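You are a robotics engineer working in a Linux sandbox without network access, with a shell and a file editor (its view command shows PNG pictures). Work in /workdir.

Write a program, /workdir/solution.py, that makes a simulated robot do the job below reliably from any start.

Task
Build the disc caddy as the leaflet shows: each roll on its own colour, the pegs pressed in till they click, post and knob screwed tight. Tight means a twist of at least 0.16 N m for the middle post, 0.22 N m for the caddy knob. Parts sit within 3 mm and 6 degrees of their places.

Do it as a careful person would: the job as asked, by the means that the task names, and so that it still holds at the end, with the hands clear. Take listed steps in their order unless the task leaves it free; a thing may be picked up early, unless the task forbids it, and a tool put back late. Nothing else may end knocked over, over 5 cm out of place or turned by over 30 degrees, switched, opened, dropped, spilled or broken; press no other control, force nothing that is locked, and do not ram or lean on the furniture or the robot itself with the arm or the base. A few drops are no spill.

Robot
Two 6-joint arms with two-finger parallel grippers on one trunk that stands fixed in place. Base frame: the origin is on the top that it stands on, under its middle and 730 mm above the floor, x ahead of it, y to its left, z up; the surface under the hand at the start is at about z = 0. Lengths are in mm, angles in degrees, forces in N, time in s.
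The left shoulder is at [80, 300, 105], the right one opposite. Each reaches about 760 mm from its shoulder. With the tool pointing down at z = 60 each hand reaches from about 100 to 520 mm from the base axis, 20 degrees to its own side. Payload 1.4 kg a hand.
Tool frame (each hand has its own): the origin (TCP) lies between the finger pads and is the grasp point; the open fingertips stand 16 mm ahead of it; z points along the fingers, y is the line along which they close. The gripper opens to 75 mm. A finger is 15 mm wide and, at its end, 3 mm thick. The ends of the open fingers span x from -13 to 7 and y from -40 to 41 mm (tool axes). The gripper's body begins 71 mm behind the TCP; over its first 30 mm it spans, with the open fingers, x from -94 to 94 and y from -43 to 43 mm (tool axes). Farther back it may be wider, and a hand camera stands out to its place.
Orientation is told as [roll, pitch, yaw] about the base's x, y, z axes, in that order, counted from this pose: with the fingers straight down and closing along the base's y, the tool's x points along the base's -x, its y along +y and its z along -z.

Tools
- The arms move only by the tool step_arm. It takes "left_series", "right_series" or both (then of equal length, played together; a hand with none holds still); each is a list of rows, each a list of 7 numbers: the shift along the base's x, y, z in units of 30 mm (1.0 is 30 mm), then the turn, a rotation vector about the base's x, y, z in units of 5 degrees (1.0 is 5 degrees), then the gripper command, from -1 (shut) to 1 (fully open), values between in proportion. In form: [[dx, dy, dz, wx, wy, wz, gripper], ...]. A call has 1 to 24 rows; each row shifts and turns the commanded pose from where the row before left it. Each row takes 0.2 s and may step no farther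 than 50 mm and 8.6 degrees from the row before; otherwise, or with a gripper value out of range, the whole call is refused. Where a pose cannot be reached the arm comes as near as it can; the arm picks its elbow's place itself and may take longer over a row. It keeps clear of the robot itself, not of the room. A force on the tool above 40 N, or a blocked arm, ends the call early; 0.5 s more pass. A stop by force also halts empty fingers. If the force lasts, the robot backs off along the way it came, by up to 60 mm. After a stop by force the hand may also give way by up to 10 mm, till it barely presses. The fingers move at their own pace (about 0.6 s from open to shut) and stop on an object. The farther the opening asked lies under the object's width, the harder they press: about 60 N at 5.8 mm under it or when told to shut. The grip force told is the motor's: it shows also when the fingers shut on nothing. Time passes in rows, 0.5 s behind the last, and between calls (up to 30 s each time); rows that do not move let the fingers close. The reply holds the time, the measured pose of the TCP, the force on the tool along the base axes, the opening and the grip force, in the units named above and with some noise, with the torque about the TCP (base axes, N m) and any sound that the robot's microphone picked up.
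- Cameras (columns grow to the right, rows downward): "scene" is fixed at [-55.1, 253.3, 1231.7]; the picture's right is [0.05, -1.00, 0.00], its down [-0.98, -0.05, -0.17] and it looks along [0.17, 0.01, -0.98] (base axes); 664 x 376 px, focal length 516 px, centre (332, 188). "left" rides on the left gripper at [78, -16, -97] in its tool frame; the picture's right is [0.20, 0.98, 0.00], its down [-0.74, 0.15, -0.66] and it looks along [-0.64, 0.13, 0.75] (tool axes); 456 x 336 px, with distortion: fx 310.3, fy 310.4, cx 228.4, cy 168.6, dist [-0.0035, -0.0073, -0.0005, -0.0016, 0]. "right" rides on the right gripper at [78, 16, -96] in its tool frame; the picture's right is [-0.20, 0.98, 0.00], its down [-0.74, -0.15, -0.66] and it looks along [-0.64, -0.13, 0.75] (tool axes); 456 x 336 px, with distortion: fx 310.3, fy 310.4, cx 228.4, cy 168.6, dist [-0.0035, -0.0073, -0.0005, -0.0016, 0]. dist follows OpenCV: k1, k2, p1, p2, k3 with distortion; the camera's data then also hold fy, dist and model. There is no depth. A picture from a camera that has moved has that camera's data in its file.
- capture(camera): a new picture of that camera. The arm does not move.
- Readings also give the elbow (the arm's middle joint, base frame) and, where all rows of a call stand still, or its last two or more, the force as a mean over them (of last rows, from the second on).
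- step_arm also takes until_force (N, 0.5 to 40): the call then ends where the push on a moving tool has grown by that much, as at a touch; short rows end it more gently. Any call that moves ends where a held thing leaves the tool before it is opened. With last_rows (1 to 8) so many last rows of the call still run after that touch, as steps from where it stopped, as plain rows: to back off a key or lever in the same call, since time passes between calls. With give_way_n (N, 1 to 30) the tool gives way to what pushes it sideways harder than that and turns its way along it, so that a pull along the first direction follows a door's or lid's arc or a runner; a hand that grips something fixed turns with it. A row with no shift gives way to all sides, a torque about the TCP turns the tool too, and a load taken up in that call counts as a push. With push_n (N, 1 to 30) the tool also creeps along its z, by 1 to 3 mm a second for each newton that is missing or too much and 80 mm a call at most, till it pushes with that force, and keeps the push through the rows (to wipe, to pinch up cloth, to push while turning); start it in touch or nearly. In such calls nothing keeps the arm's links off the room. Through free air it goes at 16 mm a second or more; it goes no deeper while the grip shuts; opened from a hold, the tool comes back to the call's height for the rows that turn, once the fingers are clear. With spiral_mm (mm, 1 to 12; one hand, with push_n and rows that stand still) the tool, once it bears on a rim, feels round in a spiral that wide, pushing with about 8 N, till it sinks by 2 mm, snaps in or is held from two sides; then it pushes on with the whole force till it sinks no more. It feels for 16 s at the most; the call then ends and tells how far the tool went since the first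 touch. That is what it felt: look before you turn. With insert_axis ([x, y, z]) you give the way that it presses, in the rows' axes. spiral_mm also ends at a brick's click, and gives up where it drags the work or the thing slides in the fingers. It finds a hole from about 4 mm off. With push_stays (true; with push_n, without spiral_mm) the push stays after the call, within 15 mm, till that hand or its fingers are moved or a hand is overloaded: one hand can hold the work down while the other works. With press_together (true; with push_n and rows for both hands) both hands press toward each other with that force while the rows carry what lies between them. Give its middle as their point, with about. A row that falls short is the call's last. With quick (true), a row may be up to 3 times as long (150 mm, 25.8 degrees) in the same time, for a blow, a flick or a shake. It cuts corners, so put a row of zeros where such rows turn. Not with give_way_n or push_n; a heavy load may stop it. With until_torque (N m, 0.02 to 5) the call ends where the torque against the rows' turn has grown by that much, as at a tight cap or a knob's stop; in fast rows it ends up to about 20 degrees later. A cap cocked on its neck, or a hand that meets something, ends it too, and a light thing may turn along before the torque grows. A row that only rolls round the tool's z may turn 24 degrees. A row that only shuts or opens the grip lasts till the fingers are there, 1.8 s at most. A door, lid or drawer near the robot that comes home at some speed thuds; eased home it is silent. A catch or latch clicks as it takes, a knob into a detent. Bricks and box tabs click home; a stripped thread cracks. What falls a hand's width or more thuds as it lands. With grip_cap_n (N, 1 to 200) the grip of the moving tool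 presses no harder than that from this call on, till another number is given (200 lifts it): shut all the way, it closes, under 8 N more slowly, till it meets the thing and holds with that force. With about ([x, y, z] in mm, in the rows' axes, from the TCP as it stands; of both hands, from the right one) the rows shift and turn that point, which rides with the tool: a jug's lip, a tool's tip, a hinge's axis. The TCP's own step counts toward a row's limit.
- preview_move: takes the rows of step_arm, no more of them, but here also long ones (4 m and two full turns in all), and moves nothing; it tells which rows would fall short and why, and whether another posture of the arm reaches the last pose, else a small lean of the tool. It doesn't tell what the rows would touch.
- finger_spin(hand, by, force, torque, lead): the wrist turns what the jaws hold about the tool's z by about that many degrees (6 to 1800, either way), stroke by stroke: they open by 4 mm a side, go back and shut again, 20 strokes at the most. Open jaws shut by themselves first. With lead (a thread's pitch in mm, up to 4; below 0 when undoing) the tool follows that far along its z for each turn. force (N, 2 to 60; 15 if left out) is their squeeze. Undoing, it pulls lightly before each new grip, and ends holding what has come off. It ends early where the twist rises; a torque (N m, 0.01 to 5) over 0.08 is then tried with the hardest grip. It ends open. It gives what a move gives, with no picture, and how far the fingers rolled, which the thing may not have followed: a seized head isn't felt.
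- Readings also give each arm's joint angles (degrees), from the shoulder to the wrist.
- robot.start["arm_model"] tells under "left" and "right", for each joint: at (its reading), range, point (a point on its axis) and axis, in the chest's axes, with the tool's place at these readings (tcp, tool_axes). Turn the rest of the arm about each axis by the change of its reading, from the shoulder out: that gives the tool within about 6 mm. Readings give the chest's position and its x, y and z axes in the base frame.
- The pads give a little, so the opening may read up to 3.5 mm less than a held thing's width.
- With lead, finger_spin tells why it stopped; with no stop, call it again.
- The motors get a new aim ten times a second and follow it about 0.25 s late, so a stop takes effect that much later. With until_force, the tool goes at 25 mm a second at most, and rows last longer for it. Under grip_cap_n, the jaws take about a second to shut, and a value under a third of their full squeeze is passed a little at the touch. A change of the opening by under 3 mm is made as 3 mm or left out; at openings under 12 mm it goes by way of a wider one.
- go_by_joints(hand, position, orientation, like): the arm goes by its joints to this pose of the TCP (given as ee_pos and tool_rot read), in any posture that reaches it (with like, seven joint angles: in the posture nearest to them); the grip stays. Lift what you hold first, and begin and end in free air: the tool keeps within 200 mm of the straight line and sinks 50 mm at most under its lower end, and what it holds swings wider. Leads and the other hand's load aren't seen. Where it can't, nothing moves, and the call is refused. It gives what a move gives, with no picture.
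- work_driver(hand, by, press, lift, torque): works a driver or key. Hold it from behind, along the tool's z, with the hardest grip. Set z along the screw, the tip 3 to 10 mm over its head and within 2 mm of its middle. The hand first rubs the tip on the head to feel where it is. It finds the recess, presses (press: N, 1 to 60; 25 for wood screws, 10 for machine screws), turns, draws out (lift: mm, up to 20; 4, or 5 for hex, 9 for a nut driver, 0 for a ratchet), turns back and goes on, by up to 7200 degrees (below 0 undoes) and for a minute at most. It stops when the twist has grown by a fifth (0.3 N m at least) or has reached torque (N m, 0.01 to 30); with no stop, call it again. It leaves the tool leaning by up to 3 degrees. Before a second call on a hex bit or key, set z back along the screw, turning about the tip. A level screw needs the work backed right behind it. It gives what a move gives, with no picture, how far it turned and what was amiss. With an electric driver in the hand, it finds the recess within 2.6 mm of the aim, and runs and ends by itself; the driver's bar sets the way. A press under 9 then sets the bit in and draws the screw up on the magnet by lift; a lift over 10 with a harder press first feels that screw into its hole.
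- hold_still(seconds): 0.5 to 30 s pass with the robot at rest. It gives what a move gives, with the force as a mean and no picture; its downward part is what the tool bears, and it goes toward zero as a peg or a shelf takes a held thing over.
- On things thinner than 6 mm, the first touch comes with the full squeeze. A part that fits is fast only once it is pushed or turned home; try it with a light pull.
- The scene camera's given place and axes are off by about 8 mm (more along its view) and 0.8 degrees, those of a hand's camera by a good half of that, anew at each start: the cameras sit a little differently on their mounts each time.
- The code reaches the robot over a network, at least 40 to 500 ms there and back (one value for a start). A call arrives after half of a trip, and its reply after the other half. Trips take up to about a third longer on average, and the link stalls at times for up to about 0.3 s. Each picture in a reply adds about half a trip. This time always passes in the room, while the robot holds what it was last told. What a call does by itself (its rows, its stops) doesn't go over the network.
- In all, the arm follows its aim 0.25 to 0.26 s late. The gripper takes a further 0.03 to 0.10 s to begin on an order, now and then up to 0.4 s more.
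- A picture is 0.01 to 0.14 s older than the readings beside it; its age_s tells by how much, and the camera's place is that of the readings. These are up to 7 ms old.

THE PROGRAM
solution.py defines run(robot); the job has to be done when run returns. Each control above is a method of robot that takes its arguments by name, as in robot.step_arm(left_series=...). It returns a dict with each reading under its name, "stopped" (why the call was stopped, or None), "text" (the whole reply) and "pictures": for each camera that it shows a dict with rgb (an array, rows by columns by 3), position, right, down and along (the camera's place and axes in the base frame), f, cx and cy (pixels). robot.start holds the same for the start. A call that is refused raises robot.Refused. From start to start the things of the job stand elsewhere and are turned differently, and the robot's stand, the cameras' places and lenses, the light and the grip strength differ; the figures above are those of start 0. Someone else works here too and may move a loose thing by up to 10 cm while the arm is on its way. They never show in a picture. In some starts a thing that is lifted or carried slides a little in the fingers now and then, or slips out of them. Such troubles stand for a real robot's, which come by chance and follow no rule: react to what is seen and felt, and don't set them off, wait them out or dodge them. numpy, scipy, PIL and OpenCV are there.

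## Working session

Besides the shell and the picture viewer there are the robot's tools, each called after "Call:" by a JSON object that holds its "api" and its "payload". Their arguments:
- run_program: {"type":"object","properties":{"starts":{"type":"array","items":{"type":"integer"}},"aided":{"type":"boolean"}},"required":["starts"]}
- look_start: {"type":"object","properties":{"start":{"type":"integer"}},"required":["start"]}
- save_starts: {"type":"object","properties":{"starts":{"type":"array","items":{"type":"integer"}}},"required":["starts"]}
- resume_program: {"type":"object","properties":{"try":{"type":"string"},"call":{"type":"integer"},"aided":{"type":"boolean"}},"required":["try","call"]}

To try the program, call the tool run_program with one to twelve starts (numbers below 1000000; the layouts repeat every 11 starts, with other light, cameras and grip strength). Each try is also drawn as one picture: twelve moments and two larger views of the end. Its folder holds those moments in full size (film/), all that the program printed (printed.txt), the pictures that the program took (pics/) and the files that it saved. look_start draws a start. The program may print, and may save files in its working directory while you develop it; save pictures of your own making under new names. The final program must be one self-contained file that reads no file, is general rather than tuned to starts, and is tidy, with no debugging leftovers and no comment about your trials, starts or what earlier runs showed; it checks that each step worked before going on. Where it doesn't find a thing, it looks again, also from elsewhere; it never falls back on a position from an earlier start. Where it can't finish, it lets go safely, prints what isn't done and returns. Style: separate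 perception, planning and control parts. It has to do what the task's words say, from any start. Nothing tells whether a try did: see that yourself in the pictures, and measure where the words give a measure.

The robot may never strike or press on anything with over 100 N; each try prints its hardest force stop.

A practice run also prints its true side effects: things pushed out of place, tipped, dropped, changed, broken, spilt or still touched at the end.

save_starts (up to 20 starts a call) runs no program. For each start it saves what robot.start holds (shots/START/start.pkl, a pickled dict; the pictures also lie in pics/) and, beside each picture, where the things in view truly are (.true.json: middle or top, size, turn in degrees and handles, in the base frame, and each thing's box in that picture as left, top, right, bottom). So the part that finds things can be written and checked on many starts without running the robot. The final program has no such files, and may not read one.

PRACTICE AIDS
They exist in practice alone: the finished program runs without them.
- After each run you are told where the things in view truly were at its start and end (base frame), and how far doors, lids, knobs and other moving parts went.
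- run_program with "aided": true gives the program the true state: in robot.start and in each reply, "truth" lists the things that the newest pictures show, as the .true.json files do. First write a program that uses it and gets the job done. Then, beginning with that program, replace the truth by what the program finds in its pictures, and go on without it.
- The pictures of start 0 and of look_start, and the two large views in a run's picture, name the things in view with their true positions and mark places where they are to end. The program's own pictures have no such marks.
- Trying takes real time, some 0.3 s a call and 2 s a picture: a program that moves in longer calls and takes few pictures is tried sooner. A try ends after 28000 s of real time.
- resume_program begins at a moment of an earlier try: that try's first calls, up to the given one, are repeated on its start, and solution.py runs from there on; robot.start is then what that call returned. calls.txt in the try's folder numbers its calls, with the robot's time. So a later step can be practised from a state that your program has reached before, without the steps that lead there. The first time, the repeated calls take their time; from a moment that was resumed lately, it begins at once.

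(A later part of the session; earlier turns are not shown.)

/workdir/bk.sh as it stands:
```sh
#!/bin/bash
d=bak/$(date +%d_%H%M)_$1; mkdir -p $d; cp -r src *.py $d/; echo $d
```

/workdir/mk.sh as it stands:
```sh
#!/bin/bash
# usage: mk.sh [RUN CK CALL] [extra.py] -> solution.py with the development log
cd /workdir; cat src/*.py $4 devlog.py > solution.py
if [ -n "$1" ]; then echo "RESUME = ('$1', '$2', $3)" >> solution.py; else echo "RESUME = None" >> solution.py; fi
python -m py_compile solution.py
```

```bash
cd /workdir && cat src/70_skills*
```

```text
# ======================================================================================
# Control: what one arm can do
# ======================================================================================

GUARD = 22.0
NEIGHBOURHOOD = 135.0
SEARCH_PATTERN = [(0, 0), (0, 0), (-1.5, 0), (1.5, 0), (0, 1.4), (0, -1.4), (-3, 0), (3, 0), (0, 0)]
TURNING_SQUEEZE, SNUG, WRIST_FRICTION = 15.0, 0.15, 0.12
PEG_ON_RIM = 11.5


class Worker:
    """An arm with its camera and what it holds: the part, and that part's pose in the tool's axes."""

    def __init__(self, arm, other, world):
        self.arm, self.other, self.world = arm, other, world
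        self.part = self.held = self.gripped = self.slack = self.aim = None
        self.seat, self.yaw, self.awkward = np.eye(4), 0.0, False

    def planner(self, *but):
        return Planner(self.arm, self.other, self.world, but)

    # ---- Moving and looking about

    @property
    def load(self):
        return NO_LOAD if self.part is None else load_points(self.part.shape, self.held)

    @property
    def carried(self):
        return Thing(self.part.shape, self.arm.tool @ self.held)

    def go(self, goal):
        if goal is None:
            raise Trouble("a pose is out of reach")
        self.aim = goal
        self.arm.travel(self.planner().route(self.arm.tool, goal, self.load))
        self.aim = None

    def sink_to(self, goal, **options):
        """Go down the vertical through a pose."""
        self.aim = goal
        self.arm.follow(self.planner().upright_path(goal, self.arm.tool[2, 3], goal[2, 3]), 20, 1, **options)
        if self.arm.hindered or self.arm.tool[2, 3] > goal[2, 3] + 25:
            raise Trouble("something is in the way down")
        self.aim = None

    def rise(self):
        self.go(self.planner().gate(self.arm.tool, np.vstack([hand_points(FULL_OPENING), self.load])))

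    def park(self):
        self.go(self.planner().parking_pose())

    def views_from(self, poses):
        views = []
        for pose in poses:
            try:
                self.arm.travel(self.planner().route(self.arm.tool, pose, self.load))
            except Trouble:
                continue
            views.append(self.arm.look().without([] if self.part is None else [self.carried]))
        if views and not self.arm.calibrated:
            self.arm.cast = colour_cast(views)
        return self.arm.revise(views)

    def scan(self, count, spots=None):
        """Pictures of some spots, or of all the table round this arm."""
        self.rise()
        if self.part is None:
            self.arm.set_jaws(0)
        return self.views_from(self.planner().survey_poses(self.arm.lens, count, spots))

    def calibrate(self, centre):
        """Learn the arm's errors and its camera's cast by looking at the base from all round. Gives the views."""
        arm, world = self.arm, self.world
        self.rise()
        arm.set_jaws(FULL_OPENING)
        views = self.views_from(self.planner().calibration_poses(centre, 8))
        sightings = [(view.angles, world.sight_base(view)) for view in views]
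        sightings = [sighting for sighting in sightings if sighting[1] is not None]
        if len(sightings) < 4:
            raise Trouble("the base cannot be seen well enough")
        arm.model, base, misfits = arm.model.calibrated(sightings)
        note("calibrated", arm.side, len(sightings), arm.model.errors, base[:3, 3], misfits)  # DEV
        if world.base.pose is None:
            world.set_base(base)
        else:
            arm.model = arm.model.shifted_to(base, world.base.pose)
        arm.calibrated = True
        return arm.revise(views)

    # ---- Taking and letting go

    def sight(self, part, reach):
        """A loose part's pose as the camera has it now."""
        view = self.arm.look()
        seen = self.world.locate(view, part, reach)
        if seen is None:
            self.world.lose(part)
            raise Trouble(f"the {part.kind.name} is not where it was")
        return seen

    def pick(self, part, grip):
        """Grip a part where it stands, and lift it a little."""
        arm, kind, planner = self.arm, part.kind, self.planner(part)
        _, yaw = planner.taking(kind, grip, part.position)
        opening = kind.grip_width + ROOM_TO_TAKE
        self.go(planner.viewing_pose(arm.masked(arm.lens, opening), part.position, kind.height, yaw))
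        arm.set_jaws(opening, grip_cap_n=kind.squeeze)
        foot = self.sight(part, 16)[:3, 3]
        self.go(planner.reachable(raised(holding(grip, pose_of(foot), yaw), kind.height - kind.grip_height + 18)))
        self.sink_to(holding(grip, pose_of(self.sight(part, 8)[:3, 3]), yaw), until_force=GUARD)
        for _ in range(3):
            seen = self.sight(part, 5)
            grasp = holding(grip, pose_of(seen[:3, 3]), yaw)
            miss = length(carry(grasp, PAD) - carry(arm.tool, PAD))
            note("grasp miss", miss, difference(grasp, arm.tool)[3:])  # DEV
            arm.settle(grasp, PAD, 0.9, 3)
            if miss < 3:
                break
        held = inverse(arm.tool) @ seen
        arm.set_jaws(0)
        note("opening", arm.opening, arm.read("finger_force"), "held", held[:3, 3])  # DEV
        if abs(arm.opening - kind.grip_width + 1) > 4:
            part.last_seen = part.position
            self.world.take_up(part)
            raise Trouble(f"the fingers did not get the {kind.name}")
        self.part, self.awkward = part, False
        self.held = self.gripped = squared(held)
        self.world.take_up(part)
        if arm.glide(raised(arm.tool, 15), 12):
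            raise Trouble(f"the {kind.name} did not come up")

    def release(self):
        """Open the fingers on a part that stands at its seat."""
        part, self.part = self.part, None
        part.pose = self.seat @ pose_of(max(self.gap, 0) * UP)
        self.relax()
        self.arm.set_jaws(part.kind.grip_width + ROOM_TO_LET_GO)

    def relax(self):
        if self.slack is not None:
            self.arm.ease(self.slack)
        self.slack = None

    def back_off(self):
        """After trouble: stop pushing, give up a part that is no longer in the fingers, and rise."""
        arm = self.arm
        if self.aim is not None:
            self.world.setbacks.append(self.aim)
        self.relax()
        if self.part is None:
            if arm.jaw == -1 and arm.opening > 5:
                arm.set_jaws(arm.opening + 12)
        elif arm.holds_something():
            self.held = self.gripped = self.world.search_held(arm.look(), arm.tool, self.part, self.held)
        else:
            self.part.last_seen, self.part = carry(arm.tool, self.held[:3, 3]), None
        self.rise()

    # ---- Bringing a part to its seat

    @property
    def gap(self):
        """How far the foot of the held part is above the seat."""
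        return (inverse(self.seat) @ self.arm.tool @ self.held)[2, 3]

    def over_seat(self, gap):
        return holding(self.held, self.seat @ pose_of(gap * UP), self.yaw)

    def require_grip(self, good, complaint):
        if not good:
            self.awkward = True
            raise Trouble(f"the {self.part.kind.name} {complaint}")

    def check_load(self, view):
        """Measure the held part, starting from how it was gripped or had last clearly slid."""
        held = self.world.locate_held(view, self.arm.tool, self.part, self.gripped)
        if held is None:
            raise Trouble(f"the {self.part.kind.name} is not seen in the fingers")
        self.held = held
        if length(difference(held, self.gripped)[:3]) > 3:
            self.gripped = held

    def align(self, needed=True):
        """Measure the held part and the base in one picture."""
        view = self.arm.look()
        self.check_load(view)
        base = self.world.locate_base(view, self.carried)
        if base is not None:
            self.seat = base @ pose_of(self.part.seat)
        elif needed:
            self.world.base_in_doubt = True
            raise Trouble("the base is not where it was")

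    def bring(self, yaw=None):
        """Carry the held part to just above where it meets the caddy."""
        kind, planner = self.part.kind, self.planner()
        self.seat = self.world.base.pose @ pose_of(self.part.seat)
        merit, self.yaw = planner.giving(kind, self.held, self.seat[:3, 3]) if yaw is None else (1, yaw)
        note("bring", kind.name, round(merit), "twist", round(self.yaw - self.arm.model.bearing(self.seat[:3, 3])))  # DEV
        self.require_grip(merit > -1.5, "cannot be brought to its place in this grip")
        self.go(planner.reachable(self.over_seat(kind.entry + 45)))
        self.align()
        self.sink_to(self.over_seat(kind.entry + 7))
        self.hover()

    def hover(self, shift=(0, 0)):
        """Line the held part up just above where it meets the caddy, shifted ahead and to the left."""
        for _ in range(3):
            self.align()
            self.seat = shifted(self.seat, rot_z(self.yaw) @ (*shift, 0))
            goal, foot = self.over_seat(self.part.kind.entry + 4.5), self.held[:3, 3]
            miss = length((carry(goal, foot) - carry(self.arm.tool, foot))[:2])
            self.arm.settle(goal, foot)
            note("aligned", round(miss, 1), (inverse(self.seat) @ self.arm.tool @ self.held)[:3, 3])  # DEV
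            if miss < 4:
                break

    def lower(self, gaps):
        """Go down through heights above the seat, until something holds the part up."""
        self.slack = self.arm.strain
        for gap in gaps:
            stopped = self.arm.glide(self.over_seat(gap), 8, rest=1)
            note("down", gap, (inverse(self.seat) @ self.arm.tool @ self.held)[:3, 3], self.arm.read("ft_force"))  # DEV
            if stopped:
                raise Trouble(f"stopped on the way down: {stopped}")
            if self.gap > max(gap, 0) + 5.5:
                break

    def tries(self):
        """Yield with the held part over its seat; if asked for more, lift it off the rim and hover beside that."""
        for attempt, shift in enumerate(SEARCH_PATTERN):
            if attempt:
                note("rim", (inverse(self.seat) @ self.arm.tool @ self.held)[:3, 3])  # DEV
                self.relax()
                self.arm.glide(self.over_seat(self.gap + 5))
                self.hover(shift)
            yield
        raise Trouble(f"the {self.part.kind.name} does not go down")

    def seek(self, gaps, goal):
        """Lower the held part until its gap is under goal."""
        for _ in self.tries():
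            self.lower(gaps)
            if self.gap < goal:
                return

    def put_down(self, spot):
        """Stand the held part on the table."""
        part, planner = self.part, self.planner()
        self.seat = pose_of(spot)
        _, self.yaw = planner.giving(part.kind, self.held, spot)
        self.go(planner.reachable(self.over_seat(50)))
        self.check_load(self.arm.look())
        self.sink_to(self.over_seat(12))
        self.arm.settle(self.over_seat(10), self.held[:3, 3], 1.5, 3)
        self.lower([3, -6])
        self.release()
        part.pose = standing(spot)
        self.sight(part, 8)

    def confirm(self, part, gap, below, above):
        """Look whether a part that has been let go stands where it should. Gives its pose and its gap."""
        found = self.world.locate_seated(self.arm.look(), part, gap)
        if found is None or length(found[1][:2]) > 2.5 or length(found[1][3:5]) > 4 or not below < found[1][2] < above:
            raise Trouble(f"the {part.kind.name} does not sit right")
        return found[0], found[1][2]

    def set_in(self):
        """Put the held part into its pocket or over the rod."""
        part, entry = self.part, self.part.kind.entry
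        self.bring()
        self.seek([entry - 6, *np.arange(entry - 16, 5, -12), 2, -2.5], 3)
        self.release()
        self.confirm(part, 0, -6, 8)
        self.world.set_mounted(part)

    def press(self, forces):
        self.arm.ease(self.slack)
        self.arm.press(self.held[:3, 3], forces)
        note("pressed", (inverse(self.seat) @ self.arm.tool @ self.held)[:3, 3], self.arm.clicked or None)  # DEV

    def enter_socket(self):
        """Find the socket's hole: there a moderate push takes the peg well below the rim."""
        rim = PEG_ON_RIM
        for _ in self.tries():
            self.lower([3])
            rim = min(max(rim, self.gap), PEG_ON_RIM + 3)
            if self.gap < rim - 1:
                self.press((9, 14))
                if self.arm.clicked or self.gap < rim - 5:
                    return

    def grip_anew(self):
        """Take a fresh hold of a peg that stands in its socket, as it may have slid up between the pads."""
        self.relax()
        self.arm.set_jaws(PEG.grip_width + ROOM_TO_LET_GO)
        self.arm.settle(self.over_seat(4), PAD, 1.0, 3)
        self.slack = self.arm.strain
        self.arm.set_jaws(0)

    def press_in(self):
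        """Press the held peg into its socket till it clicks."""
        arm, part = self.arm, self.part
        self.bring()
        arm.clicked = False
        self.enter_socket()
        for attempt in range(3):
            if arm.clicked or length((self.carried.position - self.seat[:3, 3])[:2]) > 6:
                break
            if attempt:
                self.grip_anew()
            self.press(range(19, 45, 5))
        if not arm.clicked:
            raise Trouble("the peg did not click")
        self.release()
        self.world.set_mounted(part)

    # ---- Screwing

    def turn_to(self, yaw, centre, pace=40.0, **options):
        """Turn the hand about the vertical through centre. Gives the reason for an early end, or None."""
        arm = self.arm
        twist = (yaw_of(arm.tool) - arm.model.bearing(centre) + 180) % 360 - 180
        return arm.follow(turning_path(arm.model, arm.tool, centre, yaw - arm.model.bearing(centre) - twist), pace, **options)

    def start_thread(self):
        """Set the held part on its thread and give it a first turn."""
        part, kind = self.part, self.part.kind
        foot = carry(self.world.base.pose, part.seat + (kind.entry + 4) * UP)
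        first, last = self.planner().widest_stroke(kind, self.held, foot)
        note("first stroke", first, last)  # DEV
        self.require_grip(abs(self.arm.opening - kind.grip_width) < 5, "hangs by its thin end")
        self.require_grip(first - last > 40, "cannot be turned in this grip")
        self.bring(min(first - 5, (first + last) / 2 + 60))
        self.seek([kind.entry - 5, kind.catch - 5], kind.catch + 4)
        self.turn_to(max(last, self.yaw - 120), self.seat[:3, 3], 15, until_torque=SNUG)
        note("started", (inverse(self.seat) @ self.arm.tool @ self.held)[:3, 3], self.arm.read("ft_force"))  # DEV
        self.release()
        part.threaded = True

    def tighten(self, kind, centre, first, last):
        """Turn on in small steps, reading the twist at rest. Gives whether it has passed the tight one for sure."""
        twists = []
        for yaw in np.arange(first - 5, max(last, first - 75), -5):
            self.turn_to(yaw, centre, 6, rest=2)
            twists.append(self.arm.read("wrist_torque")[2] - WRIST_FRICTION)
            if twists[-1] > kind.tight + 0.08:
                break
        note("twists", np.array(twists) + WRIST_FRICTION)  # DEV
        return max(twists) > kind.tight + 0.03

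    def screw_tight(self, part):
        """Turn a part that has caught its thread down to its seat, stroke by stroke, and tighten it."""
        arm, kind = self.arm, part.kind
        grip, first, last = self.planner(part).best_strokes(kind, part.position)
        opening, gap = kind.grip_width + ROOM_TO_TAKE, part.position[2] - part.seat[2]
        note("strokes", first, last, grip[:3, 2])  # DEV
        arm.set_jaws(opening)
        self.go(self.planner().reachable(raised(holding(grip, pose_of(part.position), first), 25)))
        foot, gap = self.confirm(part, gap, -3, kind.catch + 5)
        self.sink_to(holding(grip, pose_of(foot[:3, 3]), first), until_force=GUARD)
        snug = False
        for stroke in range(int((kind.catch + 4) / THREAD_LEAD * 360 / (first - last)) + 4):
            if snug or stroke % 3 == 0:
                foot, gap = self.confirm(part, gap, -4, kind.catch + 5)
            centre = foot[:3, 3]
            arm.settle(holding(grip, pose_of(centre), first), PAD, 1.0, 3)
            arm.set_jaws(0, grip_cap_n=200 if snug else TURNING_SQUEEZE)
            tight = snug and self.tighten(kind, centre, first, last)
            stopped = not snug and self.turn_to(last, centre, until_torque=SNUG)
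            note("stroke", stroke, snug, bool(stopped), round(yaw_of(arm.tool) - first), arm.read("wrist_torque"), arm.read("ft_force"), arm.opening)  # DEV
            arm.set_jaws(opening)
            if tight and gap < 4:
                return self.world.set_mounted(part)
            snug = bool(stopped)
            self.turn_to(first, centre)
        raise Trouble(f"the {kind.name} does not get tight")
```

```bash
cd /workdir && cat src/80_job* devlog.py
```

```text
# ======================================================================================
# The job
# ======================================================================================

ATTEMPTS = 8


class Job:
    """The leaflet's steps. The arm nearer to the base builds; the other hands it what it cannot reach."""

    def __init__(self, robot):
        self.robot = robot
        self.world = World(View(robot.start["pictures"]["scene"]))
        left, right = Arm(robot, "left"), Arm(robot, "right")
        self.builder, self.helper = Worker(left, right, self.world), Worker(right, left, self.world)

    def build(self):
        self.persist(self.survey)
        for step in self.world.steps:
            while parts := [part for part in step if not part.mounted]:
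                part = self.choose(parts)
                note("=====", part.kind.name)  # DEV
                self.persist(self.mount, part)
                checkpoint(self, str(sum(part.mounted for part in self.world.parts)))  # DEV

    def choose(self, parts):
        """Of the parts of one step, one that can be taken straight to its seat, those hemmed in by the room first.

        Any peg may go into any socket."""
        known = [part for part in parts if part.pose is not None]
        known.sort(key=lambda part: self.world.room.clearance(part.position[None]))
        for part, place in itertools.product(known, parts):
            if part.kind is place.kind and len(parts) > 1:
                seat = carry(self.world.base.pose, place.seat)
                if self.builder.planner(part).best_grip(part.kind, part.position, seat) is not None:
                    part.seat, place.seat = place.seat, part.seat
                    return part
        return parts[0]

    def persist(self, step, *arguments):
        """Do a step; after trouble, back off and try again."""
        for attempt in range(ATTEMPTS):
            try:
                for worker in (self.helper, self.builder) if attempt else ():
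                    worker.back_off()
                return step(*arguments)
            except (Trouble, self.robot.Refused) as trouble:
                print(f"Trouble: {trouble}")
                note("TROUBLE", trouble)  # DEV
        raise Trouble("too much trouble with one step")

    def survey(self):
        """Find the base, calibrate the nearer arm on it, and find the parts."""
        for _ in range(2):
            self.helper.park()
            views = self.builder.scan(10)
            base, score = max((search_base([view]) for view in views), key=lambda found: found[1])
            note("base", base[:3, 3], score)  # DEV
            reach = [length(base[:3, 3] - worker.arm.model.foot) for worker in (self.builder, self.helper)]
            if score > FOUND and reach[0] < reach[1] + 30:
                close_views = self.builder.calibrate(base[:3, 3])
                return self.world.take_in(self.builder.arm.revise(views) + close_views[::3])
            self.builder, self.helper = self.helper, self.builder
        raise Trouble("the base is not found")

    def call_helper(self):
        self.builder.park()
        if not self.helper.arm.calibrated:
            self.helper.calibrate(self.world.base.position)

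    def find(self, part):
        """Look for a part round where it was last seen, then all over the table with each arm."""
        world = self.world
        if part.last_seen is not None:
            spots = spots_round(part.last_seen, NEIGHBOURHOOD, 30)
            if world.search_again(self.builder.scan(3, spots), part, part.last_seen):
                return
        if world.search_again(self.builder.scan(10), part):
            return
        self.call_helper()
        views = self.helper.scan(8)
        self.helper.park()
        if not world.search_again(views, part):
            part.last_seen = world.base.position
            raise Trouble(f"the {part.kind.name} is not found")

    def find_base(self):
        views = self.builder.scan(3, spots_round(self.world.base.position, NEIGHBOURHOOD, 30))
        if not self.world.search_base_again(views):
            raise Trouble("the base is not found")

    def relay(self, part, seat):
        """Stand a part where the builder can take it to its seat."""
        kind, builder = part.kind, self.builder.planner(part)
        for worker in (self.builder, self.helper):
            if worker is self.helper:
                self.call_helper()
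            planner = worker.planner(part)
            for spot in planner.free_spots(part, builder.model.foot)[:25]:
                grip = planner.best_grip(kind, part.position, spot)
                if grip is not None and builder.best_grip(kind, spot, seat) is not None:
                    worker.pick(part, grip)
                    worker.put_down(spot)
                    return worker.park() if worker is self.helper else None
        self.world.room.allow_closer()
        raise Trouble(f"the {kind.name} is out of reach")

    def set_aside(self, worker):
        """Stand the part in a hand on the table."""
        planner, part = worker.planner(), worker.part
        spots = (spot for spot in planner.free_spots(part, self.builder.arm.model.foot)
                 if planner.giving(part.kind, worker.held, spot)[0] > 0)
        spot = next(spots, None)
        if spot is None:
            raise Trouble(f"there is no room to put the {part.kind.name} down")
        worker.put_down(spot)

    def fetch(self, part):
        """Get a part into the builder's hand."""
        seat = carry(self.world.base.pose, part.seat)
        if part.pose is None:
            self.find(part)
        grip = self.builder.planner(part).best_grip(part.kind, part.position, seat)
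        if grip is None:
            self.relay(part, seat)
            grip = self.builder.planner(part).best_grip(part.kind, part.position, seat)
        if grip is None:
            raise Trouble(f"the {part.kind.name} cannot be taken")
        self.builder.pick(part, grip)

    def mount(self, part):
        builder = self.builder
        if self.helper.part is not None:
            self.set_aside(self.helper)
            self.helper.park()
        if self.world.base_in_doubt:
            self.find_base()
        if builder.part is not None and builder.awkward:
            self.set_aside(builder)
        if builder.part is None and not part.threaded:
            self.fetch(part)
        if part.kind is PEG:
            builder.press_in()
        elif not part.kind.tight:
            builder.set_in()
        else:
            if not part.threaded:
                builder.start_thread()
            builder.screw_tight(part)

    def clear_hands(self):
        """Let go of what is held, and take the hands away."""
        for worker in (self.builder, self.helper):
            for step in (worker.back_off, lambda: worker.part and self.set_aside(worker), worker.park):
                try:
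                    step()
                except (Trouble, self.robot.Refused) as trouble:
                    print(f"Trouble: {trouble}")


def run(robot):
    job = Job(robot)
    job = resumed(robot, job)  # DEV
    try:
        job.build()
    except Trouble as trouble:
        print(f"Giving up: {trouble}")
    job.clear_hands()
    left = [part.kind.name for step in job.world.steps for part in step if not part.mounted]
    print("Not done: " + ", ".join(left) if left else "The caddy is built.")


# ---- development log (not part of the final program)
import pickle as _pk, traceback as _tb, time as _time
LOG = []
NOTES = open('notes.txt', 'w')
def note(*a):
    with np.printoptions(precision=2, suppress=True, linewidth=200):
        print(f'[{_Proxy.calls + _Proxy.base} p{_Proxy.pics} t{_Proxy.t:.0f}]', *a, file=NOTES, flush=True)
class _Proxy:
    calls = 0; pics = 0; t = 0; base = 0
    def __init__(s, r): s._r = r
    def __getattr__(s, n):
        a = getattr(s._r, n)
        if not callable(a) or isinstance(a, type): return a
        def f(**k):
            _Proxy.calls += 1
            r = a(**k); _Proxy.t = r.get('time', _Proxy.t)
            if n == 'capture': _Proxy.pics += 1
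            LOG.append(dict(kind=n, n=_Proxy.calls, pic=_Proxy.pics, args=k, r={x: y for x, y in r.items() if x != 'pictures'},
                            meta={c: {x: y for x, y in p.items() if x != 'rgb'} for c, p in (r.get('pictures') or {}).items()}))
            ex = [l for l in r.get('text', '').split('\n') if l and not l.startswith(('left_', 'right_', 'chest', 'time', 'left joints', 'right joints', 'stops so far'))]
            if n != 'capture' and (ex or r.get('stopped')): note('  !', n, ex)
            return r
        return f
_look = Arm.look
def _logged_look(self):
    v = _look(self); v.index = _Proxy.pics
    LOG.append(dict(kind='view', pic=v.index, side=self.side, angles=v.angles, pose=v.pose.copy(), opening=self.opening, mount=self.model.mount, errors=self.model.errors))
    return v
Arm.look = _logged_look
_fit_pose = fit_pose
def fit_pose(view, shape, pose, *a, **k):
    f = _fit_pose(view, shape, pose, *a, **k)
    names = {id(x.shape): x.name for x in [POST, PEG, LID, COLLAR, KNOB, *ROLLS.values()]}; names[id(BASE_SHAPE)] = 'base'; names[id(RACK_SHAPE)] = 'rack'
    if hasattr(view, 'index'):
        name = names.get(id(shape), 'base' if shape.pieces[0] is BASE_SHAPE.pieces[0] else 'rack')
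        LOG.append(dict(kind='fit', pic=view.index, name=name, cam=view.pose.copy(), prior=pose.copy(), pose=f.pose.copy(), support=f.support, count=f.count,
                        px=outline(view, shape, f.pose, a[1] if len(a) > 1 else k.get('others', ()), 4).pixels.astype(np.float16)))
    return f
_run = run
def run(robot):
    t0 = _time.time()
    try: _run(_Proxy(robot))
    except Exception:
        note(_tb.format_exc()); print(_tb.format_exc()[-120:])
        import gc
        for o in gc.get_objects():
            if type(o) is Job: checkpoint(o, 'crash'); break
    finally:
        note('real', _time.time() - t0, 'cpu', _time.process_time())
        _pk.dump((robot.start, LOG), open('log.pkl', 'wb'))
def checkpoint(job, name, **extra):
    arms = [job.builder.arm, job.helper.arm]; robot = job.robot; readings = [a.reading for a in arms]; job.robot = None
    for a in arms: a.robot = None; a.reading = {k: v for k, v in a.reading.items() if k != 'pictures'}
    class P(_pk.Pickler):
        def persistent_id(s, o): return o.__name__ if isinstance(o, type) and globals().get(o.__name__) is o and o.__module__ == Job.__module__ else None
    with open(f'ck_{name}.pkl', 'wb') as f: P(f).dump((job, extra))
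    job.robot = robot
    for a, d in zip(arms, readings): a.robot = robot; a.reading = d
    note('CHECKPOINT', name, 'call', _Proxy.calls + _Proxy.base)
def restore(robot, run, name):
    class U(_pk.Unpickler):
        def persistent_load(s, n): return globals()[n]
    job, extra = U(open(f'/workdir/runs/{run}/ck_{name}.pkl', 'rb')).load()
    kinds = {k.name: k for k in [POST, PEG, LID, COLLAR, KNOB, *ROLLS.values()]}
    for p in job.world.parts: p.kind = kinds[p.kind.name]; p.shape = p.kind.shape
    job.world.base.shape = BASE_SHAPE; job.world.rack.shape = RACK_SHAPE; job.robot = robot
    job.world.room.__dict__.setdefault('berth', 12.0)
    for a in (job.builder.arm, job.helper.arm): a.robot = robot; a.reading = robot.start
    return job, extra
_Job = Job.__init__
def _job_init(s, robot):
    if not RESUME: _Job(s, robot)
Job.__init__ = _job_init
def resumed(robot, job):
    if not RESUME: return job
    _Proxy.base = RESUME[2]
    job = restore(robot, *RESUME[:2])[0]
    if job.world.base.pose is not None: Job.survey = lambda s: None
    return job
```

```bash
cd /workdir && ./bk.sh w9a; ./mk.sh && wc -l solution.py
```

```text
bak/29_0846_w9a
2289 solution.py
```

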